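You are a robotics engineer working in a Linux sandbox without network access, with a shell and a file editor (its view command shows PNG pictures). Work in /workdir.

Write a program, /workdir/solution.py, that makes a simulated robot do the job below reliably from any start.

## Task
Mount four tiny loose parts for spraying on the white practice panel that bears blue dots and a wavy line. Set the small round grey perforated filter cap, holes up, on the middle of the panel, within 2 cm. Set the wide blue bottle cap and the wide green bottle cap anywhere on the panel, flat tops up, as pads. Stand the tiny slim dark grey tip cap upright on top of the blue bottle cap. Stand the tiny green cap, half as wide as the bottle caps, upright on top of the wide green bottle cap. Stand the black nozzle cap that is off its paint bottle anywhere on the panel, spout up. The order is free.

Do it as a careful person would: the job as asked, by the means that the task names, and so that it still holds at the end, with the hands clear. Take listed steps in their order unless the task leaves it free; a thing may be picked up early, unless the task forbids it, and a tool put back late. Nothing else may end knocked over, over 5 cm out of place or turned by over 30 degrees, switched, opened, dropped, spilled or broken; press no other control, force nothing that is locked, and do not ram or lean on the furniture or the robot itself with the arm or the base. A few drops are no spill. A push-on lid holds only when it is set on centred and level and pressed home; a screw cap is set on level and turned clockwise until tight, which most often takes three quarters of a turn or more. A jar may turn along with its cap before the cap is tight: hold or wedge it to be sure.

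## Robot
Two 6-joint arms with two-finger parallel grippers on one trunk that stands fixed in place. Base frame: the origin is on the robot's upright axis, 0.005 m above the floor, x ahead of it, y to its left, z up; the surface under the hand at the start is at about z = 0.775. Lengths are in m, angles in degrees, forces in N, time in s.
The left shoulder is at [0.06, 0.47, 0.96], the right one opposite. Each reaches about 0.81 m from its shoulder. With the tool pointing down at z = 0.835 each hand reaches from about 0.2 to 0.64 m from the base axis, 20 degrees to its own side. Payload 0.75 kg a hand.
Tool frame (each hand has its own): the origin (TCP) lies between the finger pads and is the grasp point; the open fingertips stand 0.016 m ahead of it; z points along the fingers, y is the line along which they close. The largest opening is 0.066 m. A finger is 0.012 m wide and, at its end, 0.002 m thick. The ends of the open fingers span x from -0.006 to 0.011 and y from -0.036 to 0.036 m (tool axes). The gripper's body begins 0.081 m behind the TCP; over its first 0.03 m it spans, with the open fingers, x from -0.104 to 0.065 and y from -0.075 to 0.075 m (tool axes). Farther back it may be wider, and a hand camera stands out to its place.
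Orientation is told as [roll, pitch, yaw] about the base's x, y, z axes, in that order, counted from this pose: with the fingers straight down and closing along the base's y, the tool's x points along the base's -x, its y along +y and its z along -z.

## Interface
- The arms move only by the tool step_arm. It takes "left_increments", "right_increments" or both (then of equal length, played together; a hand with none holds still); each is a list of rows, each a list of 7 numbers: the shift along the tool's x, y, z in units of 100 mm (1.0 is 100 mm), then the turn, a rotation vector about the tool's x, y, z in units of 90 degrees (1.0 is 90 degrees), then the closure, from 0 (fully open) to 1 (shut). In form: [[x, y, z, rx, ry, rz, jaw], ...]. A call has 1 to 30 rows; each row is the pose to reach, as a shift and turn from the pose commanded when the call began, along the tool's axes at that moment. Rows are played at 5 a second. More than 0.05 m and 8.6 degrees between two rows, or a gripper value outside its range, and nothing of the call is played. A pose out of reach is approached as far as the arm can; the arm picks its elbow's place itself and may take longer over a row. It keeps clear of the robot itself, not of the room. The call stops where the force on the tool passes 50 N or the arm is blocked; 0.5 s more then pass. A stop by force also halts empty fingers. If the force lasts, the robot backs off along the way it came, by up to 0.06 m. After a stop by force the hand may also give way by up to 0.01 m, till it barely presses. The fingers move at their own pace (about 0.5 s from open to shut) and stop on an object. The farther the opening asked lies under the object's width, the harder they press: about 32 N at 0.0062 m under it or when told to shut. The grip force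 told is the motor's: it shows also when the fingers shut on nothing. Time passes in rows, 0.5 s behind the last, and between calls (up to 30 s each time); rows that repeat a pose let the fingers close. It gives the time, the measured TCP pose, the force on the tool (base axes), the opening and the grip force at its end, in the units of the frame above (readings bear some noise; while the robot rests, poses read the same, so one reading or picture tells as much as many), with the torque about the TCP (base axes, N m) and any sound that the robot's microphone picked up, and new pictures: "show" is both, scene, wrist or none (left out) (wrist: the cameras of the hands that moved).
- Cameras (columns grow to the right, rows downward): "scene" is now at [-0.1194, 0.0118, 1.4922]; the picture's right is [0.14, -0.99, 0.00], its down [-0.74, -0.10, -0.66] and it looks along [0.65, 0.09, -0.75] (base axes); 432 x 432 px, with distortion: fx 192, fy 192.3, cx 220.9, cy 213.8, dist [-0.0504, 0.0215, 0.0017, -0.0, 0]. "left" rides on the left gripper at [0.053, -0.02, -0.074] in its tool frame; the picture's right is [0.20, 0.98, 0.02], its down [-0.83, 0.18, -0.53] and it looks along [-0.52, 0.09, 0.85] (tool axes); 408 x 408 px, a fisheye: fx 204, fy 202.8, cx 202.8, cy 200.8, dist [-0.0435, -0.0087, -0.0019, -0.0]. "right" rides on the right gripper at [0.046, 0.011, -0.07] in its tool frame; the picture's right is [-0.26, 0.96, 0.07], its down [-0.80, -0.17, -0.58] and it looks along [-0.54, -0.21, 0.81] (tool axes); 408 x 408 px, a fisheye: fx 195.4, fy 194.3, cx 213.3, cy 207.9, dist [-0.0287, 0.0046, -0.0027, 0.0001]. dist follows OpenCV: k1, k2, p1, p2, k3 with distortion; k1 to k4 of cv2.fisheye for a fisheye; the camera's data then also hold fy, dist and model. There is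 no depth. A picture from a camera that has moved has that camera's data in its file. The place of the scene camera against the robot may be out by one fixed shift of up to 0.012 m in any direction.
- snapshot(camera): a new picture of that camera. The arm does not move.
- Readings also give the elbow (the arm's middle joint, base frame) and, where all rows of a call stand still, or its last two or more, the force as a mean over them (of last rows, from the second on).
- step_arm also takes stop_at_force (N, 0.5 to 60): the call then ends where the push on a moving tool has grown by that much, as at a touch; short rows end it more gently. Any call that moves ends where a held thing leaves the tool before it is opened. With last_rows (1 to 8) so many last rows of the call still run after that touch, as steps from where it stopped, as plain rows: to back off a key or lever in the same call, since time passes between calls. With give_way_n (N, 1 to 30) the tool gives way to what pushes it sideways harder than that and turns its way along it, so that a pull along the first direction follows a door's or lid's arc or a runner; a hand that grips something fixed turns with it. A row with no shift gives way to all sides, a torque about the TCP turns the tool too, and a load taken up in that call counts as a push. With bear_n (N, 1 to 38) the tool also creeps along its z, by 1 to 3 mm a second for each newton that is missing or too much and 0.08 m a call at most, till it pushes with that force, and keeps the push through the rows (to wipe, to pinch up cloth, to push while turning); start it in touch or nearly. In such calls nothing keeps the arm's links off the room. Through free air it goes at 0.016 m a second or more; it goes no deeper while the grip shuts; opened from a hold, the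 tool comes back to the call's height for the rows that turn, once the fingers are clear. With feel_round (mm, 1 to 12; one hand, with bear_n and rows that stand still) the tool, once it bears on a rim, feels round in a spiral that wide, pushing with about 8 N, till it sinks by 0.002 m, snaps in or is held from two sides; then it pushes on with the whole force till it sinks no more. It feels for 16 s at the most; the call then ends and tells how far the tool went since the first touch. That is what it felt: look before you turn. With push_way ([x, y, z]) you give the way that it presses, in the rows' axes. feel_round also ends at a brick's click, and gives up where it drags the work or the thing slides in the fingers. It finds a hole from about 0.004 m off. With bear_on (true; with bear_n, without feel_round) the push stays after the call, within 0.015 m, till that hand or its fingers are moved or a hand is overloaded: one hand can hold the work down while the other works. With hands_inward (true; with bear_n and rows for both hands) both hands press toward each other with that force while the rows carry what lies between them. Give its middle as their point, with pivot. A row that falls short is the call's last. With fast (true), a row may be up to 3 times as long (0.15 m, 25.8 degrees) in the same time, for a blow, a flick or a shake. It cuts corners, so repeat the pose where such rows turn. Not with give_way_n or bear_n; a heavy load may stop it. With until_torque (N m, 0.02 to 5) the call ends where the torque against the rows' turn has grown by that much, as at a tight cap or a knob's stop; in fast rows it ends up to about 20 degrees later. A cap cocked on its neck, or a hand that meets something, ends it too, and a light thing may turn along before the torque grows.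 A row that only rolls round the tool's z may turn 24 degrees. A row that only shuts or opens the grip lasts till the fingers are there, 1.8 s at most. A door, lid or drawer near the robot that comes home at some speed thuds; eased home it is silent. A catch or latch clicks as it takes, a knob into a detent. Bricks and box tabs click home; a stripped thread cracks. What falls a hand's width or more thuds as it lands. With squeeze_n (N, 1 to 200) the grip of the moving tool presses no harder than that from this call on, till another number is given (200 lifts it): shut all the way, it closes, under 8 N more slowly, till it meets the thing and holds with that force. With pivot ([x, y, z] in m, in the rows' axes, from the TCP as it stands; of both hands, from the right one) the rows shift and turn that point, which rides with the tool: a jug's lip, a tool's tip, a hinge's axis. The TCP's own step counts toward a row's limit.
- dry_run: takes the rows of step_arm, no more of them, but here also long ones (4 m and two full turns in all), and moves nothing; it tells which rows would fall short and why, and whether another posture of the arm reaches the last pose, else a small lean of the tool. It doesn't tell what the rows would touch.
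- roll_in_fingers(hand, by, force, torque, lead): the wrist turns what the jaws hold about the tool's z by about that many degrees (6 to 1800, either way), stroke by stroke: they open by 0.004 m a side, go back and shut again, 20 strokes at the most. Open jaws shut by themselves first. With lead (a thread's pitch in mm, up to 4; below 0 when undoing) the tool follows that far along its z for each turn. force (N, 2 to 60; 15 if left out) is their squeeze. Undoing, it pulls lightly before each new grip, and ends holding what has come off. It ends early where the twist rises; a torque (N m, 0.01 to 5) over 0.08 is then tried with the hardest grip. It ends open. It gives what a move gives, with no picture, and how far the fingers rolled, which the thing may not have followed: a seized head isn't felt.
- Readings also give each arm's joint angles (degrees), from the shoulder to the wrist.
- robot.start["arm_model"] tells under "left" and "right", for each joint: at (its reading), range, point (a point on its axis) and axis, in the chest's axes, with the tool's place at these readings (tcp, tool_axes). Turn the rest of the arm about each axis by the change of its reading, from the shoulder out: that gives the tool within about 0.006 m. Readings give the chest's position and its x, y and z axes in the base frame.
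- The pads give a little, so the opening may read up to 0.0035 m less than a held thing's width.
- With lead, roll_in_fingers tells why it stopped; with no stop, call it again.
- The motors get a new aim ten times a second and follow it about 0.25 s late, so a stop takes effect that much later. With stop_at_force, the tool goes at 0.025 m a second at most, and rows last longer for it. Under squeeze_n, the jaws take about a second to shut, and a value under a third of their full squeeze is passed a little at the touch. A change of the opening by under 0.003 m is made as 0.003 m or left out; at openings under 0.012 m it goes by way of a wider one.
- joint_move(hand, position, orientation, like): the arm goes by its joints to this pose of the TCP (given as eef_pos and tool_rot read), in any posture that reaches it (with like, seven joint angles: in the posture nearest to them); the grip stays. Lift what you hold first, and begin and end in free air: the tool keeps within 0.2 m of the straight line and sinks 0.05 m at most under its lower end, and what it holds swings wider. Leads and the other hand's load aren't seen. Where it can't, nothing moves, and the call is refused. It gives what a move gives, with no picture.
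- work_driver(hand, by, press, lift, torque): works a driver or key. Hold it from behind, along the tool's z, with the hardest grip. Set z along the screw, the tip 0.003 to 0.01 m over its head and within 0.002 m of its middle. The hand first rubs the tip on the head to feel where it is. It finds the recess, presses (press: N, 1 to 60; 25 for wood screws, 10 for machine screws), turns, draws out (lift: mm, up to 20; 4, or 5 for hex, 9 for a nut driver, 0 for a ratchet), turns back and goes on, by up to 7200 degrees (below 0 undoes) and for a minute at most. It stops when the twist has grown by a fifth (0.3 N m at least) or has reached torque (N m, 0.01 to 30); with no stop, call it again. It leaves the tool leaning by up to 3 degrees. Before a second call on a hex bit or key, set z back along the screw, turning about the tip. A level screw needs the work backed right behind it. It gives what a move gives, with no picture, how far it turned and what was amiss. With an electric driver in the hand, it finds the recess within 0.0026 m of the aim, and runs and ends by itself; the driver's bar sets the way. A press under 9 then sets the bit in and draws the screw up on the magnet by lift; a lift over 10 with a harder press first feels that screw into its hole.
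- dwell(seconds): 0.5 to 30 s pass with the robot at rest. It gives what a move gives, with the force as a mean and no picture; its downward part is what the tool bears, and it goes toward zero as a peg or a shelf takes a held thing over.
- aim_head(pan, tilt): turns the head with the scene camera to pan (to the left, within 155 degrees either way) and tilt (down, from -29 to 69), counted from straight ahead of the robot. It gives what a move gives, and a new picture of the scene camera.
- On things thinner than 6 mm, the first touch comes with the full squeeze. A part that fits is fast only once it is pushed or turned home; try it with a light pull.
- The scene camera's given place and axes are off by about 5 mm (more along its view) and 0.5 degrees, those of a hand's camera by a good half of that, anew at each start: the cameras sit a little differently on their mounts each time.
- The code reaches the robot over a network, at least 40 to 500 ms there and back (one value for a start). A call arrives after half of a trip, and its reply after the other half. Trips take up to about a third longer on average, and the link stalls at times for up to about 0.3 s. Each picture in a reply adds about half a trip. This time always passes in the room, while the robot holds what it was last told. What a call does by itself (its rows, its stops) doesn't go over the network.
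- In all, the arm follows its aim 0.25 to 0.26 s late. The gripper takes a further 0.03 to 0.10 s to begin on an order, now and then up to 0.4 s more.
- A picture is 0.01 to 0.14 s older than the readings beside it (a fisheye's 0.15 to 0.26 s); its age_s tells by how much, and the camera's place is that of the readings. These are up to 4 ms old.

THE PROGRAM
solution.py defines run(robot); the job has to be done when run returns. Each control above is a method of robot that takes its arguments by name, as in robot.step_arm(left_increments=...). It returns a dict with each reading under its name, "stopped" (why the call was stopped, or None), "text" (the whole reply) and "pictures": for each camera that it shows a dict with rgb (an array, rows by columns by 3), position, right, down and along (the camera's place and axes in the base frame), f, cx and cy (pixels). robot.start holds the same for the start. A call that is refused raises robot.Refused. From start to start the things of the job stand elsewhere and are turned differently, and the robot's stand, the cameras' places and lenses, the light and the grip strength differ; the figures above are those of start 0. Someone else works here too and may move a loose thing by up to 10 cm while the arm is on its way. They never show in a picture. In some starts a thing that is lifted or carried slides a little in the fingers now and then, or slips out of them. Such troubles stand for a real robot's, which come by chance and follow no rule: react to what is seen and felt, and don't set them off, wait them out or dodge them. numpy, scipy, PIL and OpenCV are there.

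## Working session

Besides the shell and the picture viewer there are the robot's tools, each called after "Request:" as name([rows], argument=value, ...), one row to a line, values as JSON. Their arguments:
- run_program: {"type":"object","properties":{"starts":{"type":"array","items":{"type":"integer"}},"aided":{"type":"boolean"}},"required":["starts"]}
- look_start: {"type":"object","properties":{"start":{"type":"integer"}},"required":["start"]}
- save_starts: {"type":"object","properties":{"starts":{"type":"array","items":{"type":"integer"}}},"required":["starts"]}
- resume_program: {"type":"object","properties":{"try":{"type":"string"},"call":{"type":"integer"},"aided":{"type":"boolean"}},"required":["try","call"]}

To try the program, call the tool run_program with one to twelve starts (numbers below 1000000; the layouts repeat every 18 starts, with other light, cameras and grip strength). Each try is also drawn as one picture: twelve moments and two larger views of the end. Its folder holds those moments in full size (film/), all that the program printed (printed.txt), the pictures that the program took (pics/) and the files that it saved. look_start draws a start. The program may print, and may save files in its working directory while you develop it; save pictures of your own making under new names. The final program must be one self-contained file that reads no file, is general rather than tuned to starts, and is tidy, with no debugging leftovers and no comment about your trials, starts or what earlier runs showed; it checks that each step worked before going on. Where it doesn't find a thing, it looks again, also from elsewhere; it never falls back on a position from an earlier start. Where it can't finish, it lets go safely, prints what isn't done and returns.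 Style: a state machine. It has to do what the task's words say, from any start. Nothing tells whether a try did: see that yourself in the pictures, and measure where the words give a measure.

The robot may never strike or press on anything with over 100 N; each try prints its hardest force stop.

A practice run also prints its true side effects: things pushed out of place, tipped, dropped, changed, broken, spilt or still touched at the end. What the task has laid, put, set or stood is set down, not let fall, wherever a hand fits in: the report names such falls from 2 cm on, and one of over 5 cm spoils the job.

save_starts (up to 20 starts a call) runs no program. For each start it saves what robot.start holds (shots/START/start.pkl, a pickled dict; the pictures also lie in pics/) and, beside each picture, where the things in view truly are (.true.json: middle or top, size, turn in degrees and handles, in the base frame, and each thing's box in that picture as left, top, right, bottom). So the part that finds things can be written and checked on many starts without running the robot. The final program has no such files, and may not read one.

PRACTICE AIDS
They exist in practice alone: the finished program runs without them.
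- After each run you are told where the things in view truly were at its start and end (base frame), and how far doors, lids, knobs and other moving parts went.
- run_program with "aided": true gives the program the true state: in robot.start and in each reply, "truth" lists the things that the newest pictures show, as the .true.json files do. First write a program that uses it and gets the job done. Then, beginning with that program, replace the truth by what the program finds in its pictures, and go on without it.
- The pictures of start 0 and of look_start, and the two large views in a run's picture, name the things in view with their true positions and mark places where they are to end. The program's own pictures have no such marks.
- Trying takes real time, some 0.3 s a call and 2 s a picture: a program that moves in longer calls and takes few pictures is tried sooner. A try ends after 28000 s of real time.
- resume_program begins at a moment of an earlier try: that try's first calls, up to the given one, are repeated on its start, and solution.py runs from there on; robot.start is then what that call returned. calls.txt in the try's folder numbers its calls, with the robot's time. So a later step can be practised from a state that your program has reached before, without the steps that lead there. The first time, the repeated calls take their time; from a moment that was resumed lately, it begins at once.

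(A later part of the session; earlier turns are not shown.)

Request:
run_program(starts=[1,2,3,4,5,6,7,8,9,10,19,20], aided=true)

```text
start 1: the program ran to its end; ended at 1121 s after 488 calls; force stops 0; side effects: none; picture: runs/013_start1/film.png
truly, at the start (base frame, m): filter cap middle [0.353, -0.212, 0.791], turned 47.0 degrees; practice panel middle [0.274, -0.052, 0.789], turned 74.0 degrees; bottle cap middle [0.473, -0.211, 0.795], turned -66.0 degrees; bottle cap middle [0.463, 0.182, 0.795], turned -94.0 degrees; small tip cap middle [0.379, -0.326, 0.797], turned -22.0 degrees; spare green cap middle [0.281, 0.124, 0.794], turned 111.0 degrees; nozzle cap middle [0.394, 0.17, 0.804], turned -104.0 degrees; airbrush needle stop middle [0.577, -0.381, 0.793], turned to 0.0 degrees (shut 0.0, open 360.0); used cotton swab middle [0.606, 0.11, 0.789], turned -85.0 degrees; air hose middle [0.611, 0.016, 0.796]; airbrush middle [0.572, -0.446, 0.796], turned -83.0 degrees; nozzle cap middle [0.711, -0.423, 0.927], turned -89.0 degrees
truly, at the end (base frame, m): filter cap middle [0.272, -0.051, 0.794], turned 69.0 degrees; practice panel middle [0.272, -0.05, 0.789], turned 74.0 degrees; bottle cap middle [0.234, -0.092, 0.798], turned -34.0 degrees; bottle cap middle [0.262, 0.002, 0.798], turned -125.0 degrees; small tip cap middle [0.236, -0.091, 0.816], turned 19.0 degrees; spare green cap middle [0.261, 0.002, 0.813], turned 102.0 degrees; nozzle cap middle [0.31, -0.012, 0.807], turned -109.0 degrees; mixing cup middle [0.58, 0.319, 0.807], turned -74.0 degrees; airbrush needle stop middle [0.577, -0.381, 0.793], turned to 0.0 degrees (shut 0.0, open 360.0); airbrush middle [0.572, -0.446, 0.796], turned -83.0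 degrees; measuring jug middle [0.652, 0.53, 0.845], turned -25.0 degrees; detail brush middle [0.649, -0.457, 0.79], turned 170.0 degrees; nozzle cap middle [0.711, -0.423, 0.927], turned -89.0 degrees; cleaning pot lid middle [0.661, -0.539, 0.844], turned -76.0 degrees
truly, parts that move: airbrush needle stop turns from 0 (shut) to 360 (open) degrees: 0 at the start, 0 to 0 on the way, 0 at the end; paint mixer shaft turns from 0 (shut) to 360 (open) degrees: 0 at the start, 0 to 0 on the way, 0 at the end; airbrush paint lever turns from 0 (shut) to 22 (open) degrees: -0 at the start, -0 to -0 on the way, -0 at the end; airbrush air button slides from 0 (shut) to 2 (open) mm: -0 at the start, -0 to -0 on the way, -0 at the end
Not done: the blue bottle cap is not mounted.
Not done: the tip cap is not mounted.
sur cho sea cho sea * * * * * cho sea * cho ins cho sea cho sea cho sea cho sea cho sea cho sea cho ins fin | real 1484

start 2: the program did not end by itself; ended at 77 s after 51 calls; force stops 0; side effects: none; picture: runs/013_start2/film.png
truly, at the start (base frame, m): filter cap middle [0.406, -0.165, 0.777], turned 11.0 degrees; practice panel middle [0.321, 0.037, 0.774], turned -175.0 degrees; bottle cap middle [0.468, -0.157, 0.78], turned -93.0 degrees; bottle cap middle [0.454, 0.239, 0.78], turned -134.0 degrees; small tip cap middle [0.227, -0.063, 0.782], turned 138.0 degrees; spare green cap middle [0.308, 0.254, 0.779], turned 10.0 degrees; nozzle cap middle [0.39, 0.227, 0.789], turned -78.0 degrees; used cotton swab middle [0.601, 0.173, 0.774], turned -85.0 degrees; mixing cup middle [0.588, 0.376, 0.793], turned -51.0 degrees; airbrush needle stop middle [0.57, -0.318, 0.778], turned to 0.0 degrees (shut 0.0, open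 360.0); air hose middle [0.64, 0.074, 0.781]; kitchen roll middle [0.351, 0.63, 0.893], turned 51.0 degrees; airbrush middle [0.565, -0.384, 0.781], turned -83.0 degrees
truly, at the end (base frame, m): filter cap middle [0.406, -0.165, 0.777], turned 11.0 degrees; practice panel middle [0.321, 0.037, 0.774], turned -175.0 degrees; bottle cap middle [0.468, -0.157, 0.78], turned -93.0 degrees; bottle cap middle [0.454, 0.239, 0.78], turned -134.0 degrees; spare green cap middle [0.308, 0.254, 0.779], turned 10.0 degrees; nozzle cap middle [0.39, 0.227, 0.789], turned -78.0 degrees; air hose middle [0.64, 0.074, 0.781]; kitchen roll middle [0.351, 0.63, 0.893], turned 51.0 degrees; used cotton swab middle [0.601, 0.173, 0.774], turned -85.0 degrees; paper towel middle [0.725, -0.141, 0.774], its own corners [[0.688, -0.026, 0.777], [0.644, -0.229, 0.779], [0.761, -0.255, 0.778], [0.805, -0.054, 0.782]], 100% lying open; airbrush needle stop middle [0.57, -0.318, 0.778], turned to 0.0 degrees (shut 0.0, open 360.0); sponge middle [0.751, 0.071, 0.789]; mixing cup middle [0.588, 0.376, 0.793], turned -51.0 degrees; nozzle cap middle [0.847, -0.013, 0.895], turned -94.0 degrees; airbrush middle [0.565, -0.384, 0.781], turned -83.0 degrees; nozzle cap middle [0.842, 0.047, 0.895], turned -84.0 degrees
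truly, parts that move: airbrush needle stop turns from 0 (shut) to 360 (open) degrees: 0 at the start, 0 to 0 on the way, 0 at the end; paint mixer shaft turns from 0 (shut) to 360 (open) degrees: 0 at the start, 0 to 0 on the way, 0 at the end; airbrush air button slides from 0 (shut) to 2 (open) mm: -0 at the start, -0 to -0 on the way, -0 at the end

start 3: the program ran to its end; ended at 657 s after 327 calls; force stops 0; side effects: none; picture: runs/013_start3/film.png
truly, at the start (base frame, m): filter cap middle [0.357, -0.064, 0.777], turned -106.0 degrees; practice panel middle [0.325, 0.066, 0.774], turned 73.0 degrees; bottle cap middle [0.525, -0.135, 0.781], turned -68.0 degrees; bottle cap middle [0.479, 0.251, 0.781], turned -115.0 degrees; small tip cap middle [0.452, -0.129, 0.783], turned 162.0 degrees; spare green cap middle [0.407, 0.173, 0.779], turned -22.0 degrees; nozzle cap middle [0.403, 0.23, 0.789], turned -42.0 degrees; used cotton swab middle [0.635, 0.198, 0.774], turned -80.0 degrees; kitchen roll middle [0.455, 0.547, 0.88], turned 59.0 degrees; air hose middle [0.662, 0.102, 0.781]; mixing cup middle [0.635, 0.4, 0.793], turned -100.0 degrees; measuring jug middle [0.605, 0.526, 0.831], turned -42.0 degrees
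truly, at the end (base frame, m): filter cap middle [0.325, 0.064, 0.78], turned -95.0 degrees; practice panel middle [0.325, 0.066, 0.774], turned 73.0 degrees; bottle cap middle [0.286, 0.024, 0.784], turned -38.0 degrees; bottle cap middle [0.316, 0.121, 0.784], turned -141.0 degrees; small tip cap middle [0.287, 0.025, 0.802], turned -174.0 degrees; spare green cap middle [0.316, 0.121, 0.798], turned -35.0 degrees; nozzle cap middle [0.364, 0.106, 0.792], turned -58.0 degrees; kitchen roll middle [0.455, 0.547, 0.88], turned 59.0 degrees; measuring jug middle [0.605, 0.526, 0.831], turned -42.0 degrees; airbrush needle stop middle [0.649, -0.294, 0.778], turned to 0.0 degrees (shut 0.0, open 360.0); airbrush middle [0.649, -0.359, 0.781], turned -78.0 degrees
truly, parts that move: airbrush needle stop turns from 0 (shut) to 360 (open) degrees: 0 at the start, 0 to 0 on the way, 0 at the end; airbrush air button slides from 0 (shut) to 2 (open) mm: -0 at the start, -0 to -0 on the way, -0 at the end; paint mixer shaft turns from 0 (shut) to 360 (open) degrees: 0 at the start, 0 to 0 on the way, 0 at the end
Not done: the blue bottle cap is not mounted.
Not done: the tip cap is not mounted.
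sur * * * * * cho sea * cho ins cho sea cho sea cho sea cho sea cho ins fin | real 939

start 4: the program did not end by itself; ended at 79 s after 51 calls; force stops 0; side effects: none; picture: runs/013_start4/film.png
truly, at the start (base frame, m): filter cap middle [0.369, -0.183, 0.782], turned 108.0 degrees; practice panel middle [0.328, 0.014, 0.779], turned -92.0 degrees; bottle cap middle [0.51, -0.169, 0.786], turned -50.0 degrees; bottle cap middle [0.485, 0.207, 0.786], turned -142.0 degrees; small tip cap middle [0.405, -0.105, 0.788], turned -26.0 degrees; spare green cap middle [0.403, 0.108, 0.784], turned 116.0 degrees; nozzle cap middle [0.415, 0.215, 0.794], turned -93.0 degrees; airbrush needle stop middle [0.639, -0.327, 0.783], turned to 0.0 degrees (shut 0.0, open 360.0); air hose middle [0.655, 0.06, 0.787]
truly, at the end (base frame, m): filter cap middle [0.369, -0.183, 0.782], turned 108.0 degrees; practice panel middle [0.328, 0.014, 0.779], turned -92.0 degrees; bottle cap middle [0.51, -0.169, 0.786], turned -50.0 degrees; bottle cap middle [0.485, 0.207, 0.786], turned -142.0 degrees; small tip cap middle [0.405, -0.105, 0.788], turned -26.0 degrees; spare green cap middle [0.403, 0.108, 0.784], turned 116.0 degrees; nozzle cap middle [0.415, 0.215, 0.794], turned -93.0 degrees; air hose middle [0.655, 0.06, 0.787]; used cotton swab middle [0.629, 0.166, 0.78], turned -80.0 degrees; kitchen roll middle [0.49, 0.58, 0.9], turned -23.0 degrees; paper towel middle [0.778, -0.137, 0.78], its own corners [[0.732, -0.026, 0.783], [0.705, -0.232, 0.784], [0.824, -0.248, 0.783], [0.851, -0.043, 0.787]], 100% lying open; airbrush needle stop middle [0.639, -0.327, 0.783], turned to 0.0 degrees (shut 0.0, open 360.0); sponge middle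 [0.786, 0.077, 0.794]; airbrush middle [0.64, -0.392, 0.787], turned -78.0 degrees; measuring jug middle [0.642, 0.495, 0.836], turned -76.0 degrees; nozzle cap middle [0.889, 0.001, 0.901], turned -89.0 degrees
truly, parts that move: airbrush needle stop turns from 0 (shut) to 360 (open) degrees: 0 at the start, 0 to 0 on the way, 0 at the end; airbrush air button slides from 0 (shut) to 2 (open) mm: -0 at the start, -0 to -0 on the way, -0 at the end

start 5: the program did not end by itself; ended at 87 s after 51 calls; force stops 0; side effects: none; picture: runs/013_start5/film.png
truly, at the start (base frame, m): filter cap middle [0.517, -0.256, 0.784], turned -38.0 degrees; practice panel middle [0.381, 0.027, 0.782], turned -128.0 degrees; bottle cap middle [0.508, -0.167, 0.788], turned -50.0 degrees; bottle cap middle [0.489, 0.211, 0.788], turned -118.0 degrees; small tip cap middle [0.442, -0.22, 0.79], turned 46.0 degrees; spare green cap middle [0.325, 0.249, 0.787], turned -101.0 degrees; nozzle cap middle [0.418, 0.225, 0.797], turned -49.0 degrees; mixing cup middle [0.6, 0.379, 0.8], turned -43.0 degrees; used cotton swab middle [0.64, 0.16, 0.782], turned -84.0 degrees; air hose middle [0.659, 0.067, 0.789]; airbrush needle stop middle [0.625, -0.332, 0.786], turned to 0.0 degrees (shut 0.0, open 360.0); measuring jug middle [0.656, 0.487, 0.838], turned -117.0 degrees; used paper wad middle [0.779, 0.293, 0.794]; airbrush middle [0.621, -0.398, 0.789], turned -81.0 degrees; mixing cup middle [0.75, 0.433, 0.8], turned -108.0 degrees; nozzle cap middle [0.76, -0.37, 0.92], turned -87.0 degrees
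truly, at the end (base frame, m): filter cap middle [0.517, -0.256, 0.784], turned -38.0 degrees; practice panel middle [0.381, 0.027, 0.782], turned -128.0 degrees; bottle cap middle [0.508, -0.167, 0.788], turned -50.0 degrees; bottle cap middle [0.489, 0.211, 0.788], turned -118.0 degrees; small tip cap middle [0.442, -0.22, 0.79], turned 46.0 degrees; spare green cap middle [0.325, 0.249, 0.787], turned -101.0 degrees; nozzle cap middle [0.418, 0.225, 0.797], turned -49.0 degrees; air hose middle [0.659, 0.067, 0.789]; used cotton swab middle [0.64, 0.16, 0.782], turned -84.0 degrees; kitchen roll middle [0.327, 0.686, 0.887], turned 30.0 degrees; paper towel middle [0.774, -0.15, 0.782], its own corners [[0.733, -0.037, 0.785], [0.696, -0.241, 0.787], [0.813, -0.263, 0.786], [0.851, -0.06, 0.79]], 100% lying open; airbrush needle stop middle [0.625, -0.332, 0.786], turned to 0.0 degrees (shut 0.0, open 360.0); sponge middle [0.793, 0.063, 0.796]; airbrush middle [0.621, -0.398, 0.789], turned -81.0 degrees; nozzle cap middle [0.892, -0.018, 0.903], turned -92.0 degrees; nozzle cap middle [0.885, 0.042, 0.903], turned -82.0 degrees
truly, parts that move: airbrush needle stop turns from 0 (shut) to 360 (open) degrees: 0 at the start, 0 to 0 on the way, 0 at the end; airbrush air button slides from 0 (shut) to 2 (open) mm: -0 at the start, -0 to -0 on the way, -0 at the end

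start 6: the program did not end by itself; ended at 74 s after 51 calls; force stops 0; side effects: none; picture: runs/013_start6/film.png
truly, at the start (base frame, m): filter cap middle [0.501, -0.261, 0.776], turned 55.0 degrees; practice panel middle [0.444, 0.044, 0.773], turned -35.0 degrees; bottle cap middle [0.539, -0.171, 0.779], turned -113.0 degrees; bottle cap middle [0.544, 0.216, 0.779], turned -107.0 degrees; small tip cap middle [0.444, -0.143, 0.781], turned -136.0 degrees; spare green cap middle [0.477, 0.31, 0.778], turned 131.0 degrees; nozzle cap middle [0.472, 0.216, 0.788], turned -143.0 degrees; air hose middle [0.697, 0.054, 0.78]
truly, at the end (base frame, m): filter cap middle [0.501, -0.261, 0.776], turned 55.0 degrees; practice panel middle [0.444, 0.044, 0.773], turned -35.0 degrees; bottle cap middle [0.539, -0.171, 0.779], turned -113.0 degrees; bottle cap middle [0.544, 0.216, 0.779], turned -107.0 degrees; small tip cap middle [0.444, -0.143, 0.781], turned -136.0 degrees; nozzle cap middle [0.472, 0.216, 0.788], turned -143.0 degrees; air hose middle [0.697, 0.054, 0.78]; used cotton swab middle [0.687, 0.158, 0.773], turned -86.0 degrees; kitchen roll middle [0.527, 0.566, 0.884], turned -174.0 degrees; airbrush needle stop middle [0.654, -0.333, 0.777], turned to 0.0 degrees (shut 0.0, open 360.0); paper towel middle [0.809, -0.156, 0.773], its own corners [[0.773, -0.041, 0.776], [0.728, -0.244, 0.778], [0.845, -0.271, 0.777], [0.889, -0.069, 0.781]], 100% lying open; sponge middle [0.836, 0.056, 0.788]; airbrush air button middle [0.676, -0.386, 0.781], slid to -0.0 (shut 0.0, open 0.002); airbrush middle [0.648, -0.398, 0.78], turned -83.0 degrees
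truly, parts that move: airbrush needle stop turns from 0 (shut) to 360 (open) degrees: 0 at the start, 0 to 0 on the way, 0 at the end; airbrush air button slides from 0 (shut) to 2 (open) mm: -0 at the start, -0 to -0 on the way, -0 at the end

start 7: the program ran to its end; ended at 853 s after 436 calls; force stops 0; side effects: none; picture: runs/013_start7/film.png
truly, at the start (base frame, m): filter cap middle [0.491, -0.319, 0.782], turned -3.0 degrees; practice panel middle [0.416, -0.016, 0.779], turned -27.0 degrees; bottle cap middle [0.55, -0.181, 0.785], turned -109.0 degrees; bottle cap middle [0.562, 0.195, 0.785], turned -110.0 degrees; spare green cap middle [0.42, 0.137, 0.784], turned 116.0 degrees; nozzle cap middle [0.498, 0.203, 0.794], turned -133.0 degrees; kitchen roll middle [0.544, 0.444, 0.884], turned -96.0 degrees
truly, at the end (base frame, m): filter cap middle [0.415, -0.015, 0.785], turned 21.0 degrees; practice panel middle [0.416, -0.016, 0.779], turned -27.0 degrees; bottle cap middle [0.36, -0.016, 0.788], turned -83.0 degrees; bottle cap middle [0.384, 0.029, 0.788], turned -166.0 degrees; small tip cap middle [0.361, -0.014, 0.806], turned 55.0 degrees; spare green cap middle [0.384, 0.03, 0.803], turned 105.0 degrees; nozzle cap middle [0.471, -0.016, 0.797], turned -151.0 degrees; kitchen roll middle [0.544, 0.444, 0.884], turned -96.0 degrees; airbrush needle stop middle [0.649, -0.36, 0.783], turned to 0.0 degrees (shut 0.0, open 360.0); airbrush middle [0.641, -0.425, 0.786], turned -85.0 degrees; mixing cup middle [0.674, 0.356, 0.798], turned -43.0 degrees
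truly, parts that move: airbrush needle stop turns from 0 (shut) to 360 (open) degrees: 0 at the start, 0 to 0 on the way, 0 at the end; airbrush air button slides from 0 (shut) to 2 (open) mm: -0 at the start, -0 to -0 on the way, -0 at the end; paint mixer shaft turns from 0 (shut) to 360 (open) degrees: 0 at the start, 0 to 0 on the way, 0 at the end
Not done: the blue bottle cap is not mounted.
Not done: the tip cap is not mounted.
sur cho app wit cho sea * cho sea * * cho sea * cho sea * * cho ins cho sea cho sea cho sea cho sea cho ins fin | real 1176

start 8: the program ran to its end; ended at 829 s after 426 calls; force stops 0; side effects: none; picture: runs/013_start8/film.png
truly, at the start (base frame, m): filter cap middle [0.497, -0.104, 0.781], turned -71.0 degrees; practice panel middle [0.401, 0.076, 0.778], turned -43.0 degrees; bottle cap middle [0.506, -0.181, 0.785], turned -108.0 degrees; bottle cap middle [0.524, 0.21, 0.785], turned -139.0 degrees; small tip cap middle [0.395, -0.079, 0.787], turned 55.0 degrees; spare green cap middle [0.378, 0.282, 0.783], turned 84.0 degrees; nozzle cap middle [0.464, 0.209, 0.793], turned -68.0 degrees; airbrush needle stop middle [0.606, -0.354, 0.782], turned to 0.0 degrees (shut 0.0, open 360.0); air hose middle [0.655, 0.037, 0.785]; mixing cup middle [0.686, 0.388, 0.797], turned -95.0 degrees
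truly, at the end (base frame, m): filter cap middle [0.4, 0.077, 0.784], turned -52.0 degrees; practice panel middle [0.4, 0.077, 0.778], turned -42.0 degrees; bottle cap middle [0.421, 0.027, 0.788], turned -82.0 degrees; bottle cap middle [0.379, 0.131, 0.788], turned -156.0 degrees; small tip cap middle [0.422, 0.029, 0.806], turned 60.0 degrees; spare green cap middle [0.381, 0.131, 0.802], turned 68.0 degrees; nozzle cap middle [0.346, 0.093, 0.796], turned -118.0 degrees; airbrush needle stop middle [0.606, -0.354, 0.782], turned to 0.0 degrees (shut 0.0, open 360.0); airbrush middle [0.597, -0.419, 0.785], turned -86.0 degrees
truly, parts that move: airbrush needle stop turns from 0 (shut) to 360 (open) degrees: 0 at the start, 0 to 0 on the way, 0 at the end; paint mixer shaft turns from 0 (shut) to 360 (open) degrees: 0 at the start, 0 to 0 on the way, 0 at the end; airbrush air button slides from 0 (shut) to 2 (open) mm: -0 at the start, -0 to -0 on the way, -0 at the end
Not done: the blue bottle cap is not mounted.
Not done: the tip cap is not mounted.
sur * cho sea * * cho sea * cho sea * cho sea * cho sea cho sea cho sea cho sea cho ins fin | real 1130

start 9: the program did not end by itself; ended at 73 s after 51 calls; force stops 0; side effects: none; picture: runs/013_start9/film.png
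truly, at the start (base frame, m): filter cap middle [0.411, -0.241, 0.79], turned 137.0 degrees; practice panel middle [0.332, -0.094, 0.787], turned 127.0 degrees; bottle cap middle [0.492, -0.244, 0.794], turned -60.0 degrees; bottle cap middle [0.524, 0.149, 0.794], turned -82.0 degrees; small tip cap middle [0.269, -0.245, 0.796], turned -42.0 degrees; spare green cap middle [0.411, 0.064, 0.792], turned -106.0 degrees; nozzle cap middle [0.461, 0.152, 0.802], turned -103.0 degrees; airbrush needle stop middle [0.587, -0.417, 0.792], turned to 0.0 degrees (shut 0.0, open 360.0); airbrush middle [0.576, -0.481, 0.795], turned -88.0 degrees; nozzle cap middle [0.716, -0.471, 0.926], turned -94.0 degrees; used cotton swab middle [0.661, 0.07, 0.788], turned -90.0 degrees
truly, at the end (base frame, m): filter cap middle [0.411, -0.241, 0.79], turned 137.0 degrees; practice panel middle [0.332, -0.094, 0.787], turned 127.0 degrees; bottle cap middle [0.492, -0.244, 0.794], turned -60.0 degrees; bottle cap middle [0.524, 0.149, 0.794], turned -82.0 degrees; small tip cap middle [0.269, -0.245, 0.796], turned -42.0 degrees; spare green cap middle [0.411, 0.064, 0.792], turned -106.0 degrees; nozzle cap middle [0.461, 0.152, 0.802], turned -103.0 degrees; used cotton swab middle [0.661, 0.07, 0.788], turned -90.0 degrees; air hose middle [0.692, -0.028, 0.795]; kitchen roll middle [0.564, 0.498, 0.897], turned 63.0 degrees; sponge middle [0.801, -0.045, 0.802]; paper towel middle [0.756, -0.254, 0.788], its own corners [[0.73, -0.136, 0.791], [0.668, -0.335, 0.792], [0.782, -0.371, 0.791], [0.843, -0.174, 0.796]], 100% lying open; nozzle cap middle [0.889, -0.077, 0.909], turned -89.0 degrees; nozzle cap middle [0.89, -0.016, 0.909], turned -79.0 degrees; paint bottle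 middle [0.889, -0.077, 0.845], turned -89.0 degrees; paint bottle middle [0.89, -0.016, 0.845], turned -79.0 degrees
truly, parts that move: airbrush needle stop turns from 0 (shut) to 360 (open) degrees: 0 at the start, 0 to 0 on the way, 0 at the end; paint mixer shaft turns from 0 (shut) to 360 (open) degrees: 0 at the start, 0 to 0 on the way, 0 at the end; airbrush paint lever turns from 0 (shut) to 22 (open) degrees: -0 at the start, -0 to -0 on the way, -0 at the end; airbrush air button slides from 0 (shut) to 2 (open) mm: -0 at the start, -0 to -0 on the way, -0 at the end

start 10: the program ran to its end; ended at 1051 s after 432 calls; force stops 0; side effects: none; picture: runs/013_start10/film.png
truly, at the start (base frame, m): filter cap middle [0.464, -0.279, 0.786], turned 136.0 degrees; practice panel middle [0.443, 0.029, 0.783], turned 24.0 degrees; bottle cap middle [0.506, -0.212, 0.79], turned -84.0 degrees; bottle cap middle [0.513, 0.171, 0.79], turned -76.0 degrees; small tip cap middle [0.4, -0.312, 0.792], turned 87.0 degrees; spare green cap middle [0.321, 0.038, 0.788], turned 43.0 degrees; nozzle cap middle [0.436, 0.163, 0.798], turned -127.0 degrees
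truly, at the end (base frame, m): filter cap middle [0.442, 0.029, 0.789], turned 163.0 degrees; practice panel middle [0.443, 0.029, 0.783], turned 24.0 degrees; bottle cap middle [0.408, -0.013, 0.793], turned -61.0 degrees; bottle cap middle [0.386, 0.032, 0.793], turned -96.0 degrees; small tip cap middle [0.408, -0.013, 0.811], turned 115.0 degrees; spare green cap middle [0.386, 0.031, 0.807], turned 49.0 degrees; nozzle cap middle [0.478, 0.071, 0.801], turned -131.0 degrees; kitchen roll middle [0.508, 0.52, 0.9], turned 148.0 degrees; airbrush needle stop middle [0.601, -0.391, 0.788], turned to 0.0 degrees (shut 0.0, open 360.0); airbrush middle [0.593, -0.455, 0.791], turned -86.0 degrees; mixing cup middle [0.63, 0.341, 0.802], turned -85.0 degrees; measuring jug middle [0.647, 0.459, 0.84], turned -65.0 degrees
truly, parts that move: airbrush needle stop turns from 0 (shut) to 360 (open) degrees: 0 at the start, 0 to 0 on the way, 0 at the end; paint mixer shaft turns from 0 (shut) to 360 (open) degrees: 0 at the start, 0 to 0 on the way, 0 at the end; airbrush paint lever turns from 0 (shut) to 22 (open) degrees: -0 at the start, -0 to -0 on the way, -0 at the end; airbrush air button slides from 0 (shut) to 2 (open) mm: -0 at the start, -0 to -0 on the way, -0 at the end
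Not done: the blue bottle cap is not mounted.
Not done: the tip cap is not mounted.
sur cho sea cho sea cho sea * * * cho sea * * * cho sea cho sea cho sea cho sea cho ins fin | real 1278

start 19: the program ran to its end; ended at 314 s after 170 calls; force stops 0; side effects: none; picture: runs/013_start19/film.png
truly, at the start (base frame, m): filter cap middle [0.353, -0.212, 0.791], turned 47.0 degrees; practice panel middle [0.274, -0.052, 0.789], turned 74.0 degrees; bottle cap middle [0.473, -0.211, 0.795], turned -66.0 degrees; bottle cap middle [0.463, 0.182, 0.795], turned -94.0 degrees; small tip cap middle [0.379, -0.325, 0.797], turned -22.0 degrees; spare green cap middle [0.281, 0.124, 0.794], turned 111.0 degrees; nozzle cap middle [0.394, 0.17, 0.804], turned -104.0 degrees; airbrush needle stop middle [0.577, -0.381, 0.793], turned to 0.0 degrees (shut 0.0, open 360.0); airbrush middle [0.572, -0.446, 0.796], turned -83.0 degrees; nozzle cap middle [0.711, -0.423, 0.927], turned -89.0 degrees; air hose middle [0.611, 0.017, 0.796]; used cotton swab middle [0.606, 0.11, 0.789], turned -85.0 degrees; detail brush middle [0.649, -0.457, 0.79], turned 171.0 degrees
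truly, at the end (base frame, m): filter cap middle [0.274, -0.055, 0.794], turned 69.0 degrees; practice panel middle [0.273, -0.054, 0.789], turned 74.0 degrees; bottle cap middle [0.236, -0.096, 0.798], turned -33.0 degrees; bottle cap middle [0.264, 0.001, 0.798], turned -125.0 degrees; small tip cap middle [0.237, -0.094, 0.816], turned 18.0 degrees; spare green cap middle [0.265, 0.002, 0.813], turned 102.0 degrees; nozzle cap middle [0.312, -0.011, 0.807], turned -110.0 degrees; mixing cup middle [0.58, 0.319, 0.807], turned -74.0 degrees; airbrush needle stop middle [0.577, -0.381, 0.793], turned to 0.0 degrees (shut 0.0, open 360.0); airbrush middle [0.572, -0.446, 0.796], turned -83.0 degrees; measuring jug middle [0.652, 0.53, 0.845], turned -25.0 degrees; detail brush middle [0.649, -0.457, 0.79], turned 171.0 degrees; nozzle cap middle [0.711, -0.423, 0.927], turned -89.0 degrees; cleaning pot lid middle [0.661, -0.539, 0.844], turned -76.0 degrees
truly, parts that move: airbrush needle stop turns from 0 (shut) to 360 (open) degrees: 0 at the start, 0 to 0 on the way, 0 at the end; paint mixer shaft turns from 0 (shut) to 360 (open) degrees: 0 at the start, 0 to 0 on the way, 0 at the end; airbrush paint lever turns from 0 (shut) to 22 (open) degrees: -0 at the start, -0 to -0 on the way, -0 at the end; airbrush air button slides from 0 (shut) to 2 (open) mm: -0 at the start, -0 to -0 on the way, -0 at the end
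sur * * * * * * cho ins fin | real 584

start 20: the program ran to its end; ended at 721 s after 344 calls; force stops 0; side effects: none; picture: runs/013_start20/film.png
truly, at the start (base frame, m): filter cap middle [0.406, -0.165, 0.777], turned 11.0 degrees; practice panel middle [0.321, 0.037, 0.774], turned -175.0 degrees; bottle cap middle [0.468, -0.157, 0.78], turned -93.0 degrees; bottle cap middle [0.454, 0.239, 0.78], turned -134.0 degrees; small tip cap middle [0.228, -0.063, 0.782], turned 138.0 degrees; spare green cap middle [0.308, 0.254, 0.779], turned 10.0 degrees; nozzle cap middle [0.39, 0.228, 0.789], turned -78.0 degrees; mixing cup middle [0.587, 0.376, 0.793], turned -51.0 degrees; air hose middle [0.64, 0.074, 0.781]; kitchen roll middle [0.351, 0.63, 0.893], turned 51.0 degrees; airbrush needle stop middle [0.571, -0.318, 0.778], turned to 0.0 degrees (shut 0.0, open 360.0); used paper wad middle [0.744, 0.302, 0.786]; mixing cup middle [0.716, 0.429, 0.793], turned -120.0 degrees; measuring jug middle [0.689, 0.548, 0.83], turned -65.0 degrees; airbrush middle [0.565, -0.383, 0.781], turned -83.0 degrees
truly, at the end (base frame, m): filter cap middle [0.322, 0.039, 0.78], turned 35.0 degrees; practice panel middle [0.32, 0.037, 0.774], turned -175.0 degrees; bottle cap middle [0.274, 0.008, 0.783], turned -64.0 degrees; bottle cap middle [0.269, 0.057, 0.783], turned -166.0 degrees; small tip cap middle [0.274, 0.009, 0.801], turned 136.0 degrees; spare green cap middle [0.27, 0.058, 0.798], turned -12.0 degrees; nozzle cap middle [0.368, 0.067, 0.792], turned -94.0 degrees; kitchen roll middle [0.351, 0.63, 0.893], turned 51.0 degrees; airbrush middle [0.565, -0.383, 0.781], turned -83.0 degrees; mixing cup middle [0.587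, 0.376, 0.793], turned -51.0 degrees; airbrush needle stop middle [0.571, -0.318, 0.778], turned to 0.0 degrees (shut 0.0, open 360.0); detail brush middle [0.642, -0.394, 0.775], turned 170.0 degrees; cleaning pot lid middle [0.651, -0.483, 0.829], turned -127.0 degrees; nozzle cap middle [0.704, -0.36, 0.912], turned -89.0 degrees; water bottle middle [0.548, 0.699, 0.871], turned -175.0 degrees; used cotton swab middle [0.601, 0.173, 0.774], turned -85.0 degrees
truly, parts that move: airbrush needle stop turns from 0 (shut) to 360 (open) degrees: 0 at the start, 0 to 0 on the way, 0 at the end; paint mixer shaft turns from 0 (shut) to 360 (open) degrees: 0 at the start, 0 to 0 on the way, 0 at the end; airbrush air button slides from 0 (shut) to 2 (open) mm: -0 at the start, -0 to -0 on the way, -0 at the end; airbrush paint lever turns from 0 (shut) to 22 (open) degrees: -0 at the start, -0 to -0 on the way, -0 at the end
Not done: the blue bottle cap is not mounted.
Not done: the tip cap is not mounted.
sur cho sea * * * * * * cho ins cho sea cho sea cho sea cho sea cho ins fin | real 984
```

```bash
cd /workdir && ls . src runs | head -100 && cat build.sh && wc -l src/*
```

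```text
.:
a1.py
a10.py
a11.py
a12.py
a13.py
a14.py
a2.py
a3.py
a4.py
a5.py
a6.py
a7.py
a8.py
a9.py
all.py
b1.py
b2.py
b3.py
build.sh
kin.py
load.py
o0
o1
pics
pics.py
plot.py
probe1.py
runs
shots
solution.py
src
start0
tab.py
v
vis0.py

runs:
002_start1
005_start0
005_start16
006_start3
006_start5
007_start19
007_start20
007_start21
007_start22
007_start23
007_start24
007_start25
007_start26
007_start27
007_start28
007_start29
007_start31
008_start0
008_start1
009_start0
009_start1
010_start0
010_start1
011_start0
011_start1
011_start2
011_start3
012_start0
012_start1
013_start1
013_start10
013_start19
013_start2
013_start20
013_start3
013_start4
013_start5
013_start6
013_start7
013_start8
013_start9

src:
dev.py
p1_base.py
p2_map.py
p3_see.py
p4_arm.py
p5_job.py
#!/bin/bash
cd /workdir
cat src/p*.py > solution.py
[ "$1" = dev ] && cat src/dev.py $2 >> solution.py
python3 -c "exec(open('solution.py').read())" && wc -l solution.py
   54 src/dev.py
  221 src/p1_base.py
  181 src/p2_map.py
  119 src/p3_see.py
  144 src/p4_arm.py
  384 src/p5_job.py
 1103 total
```

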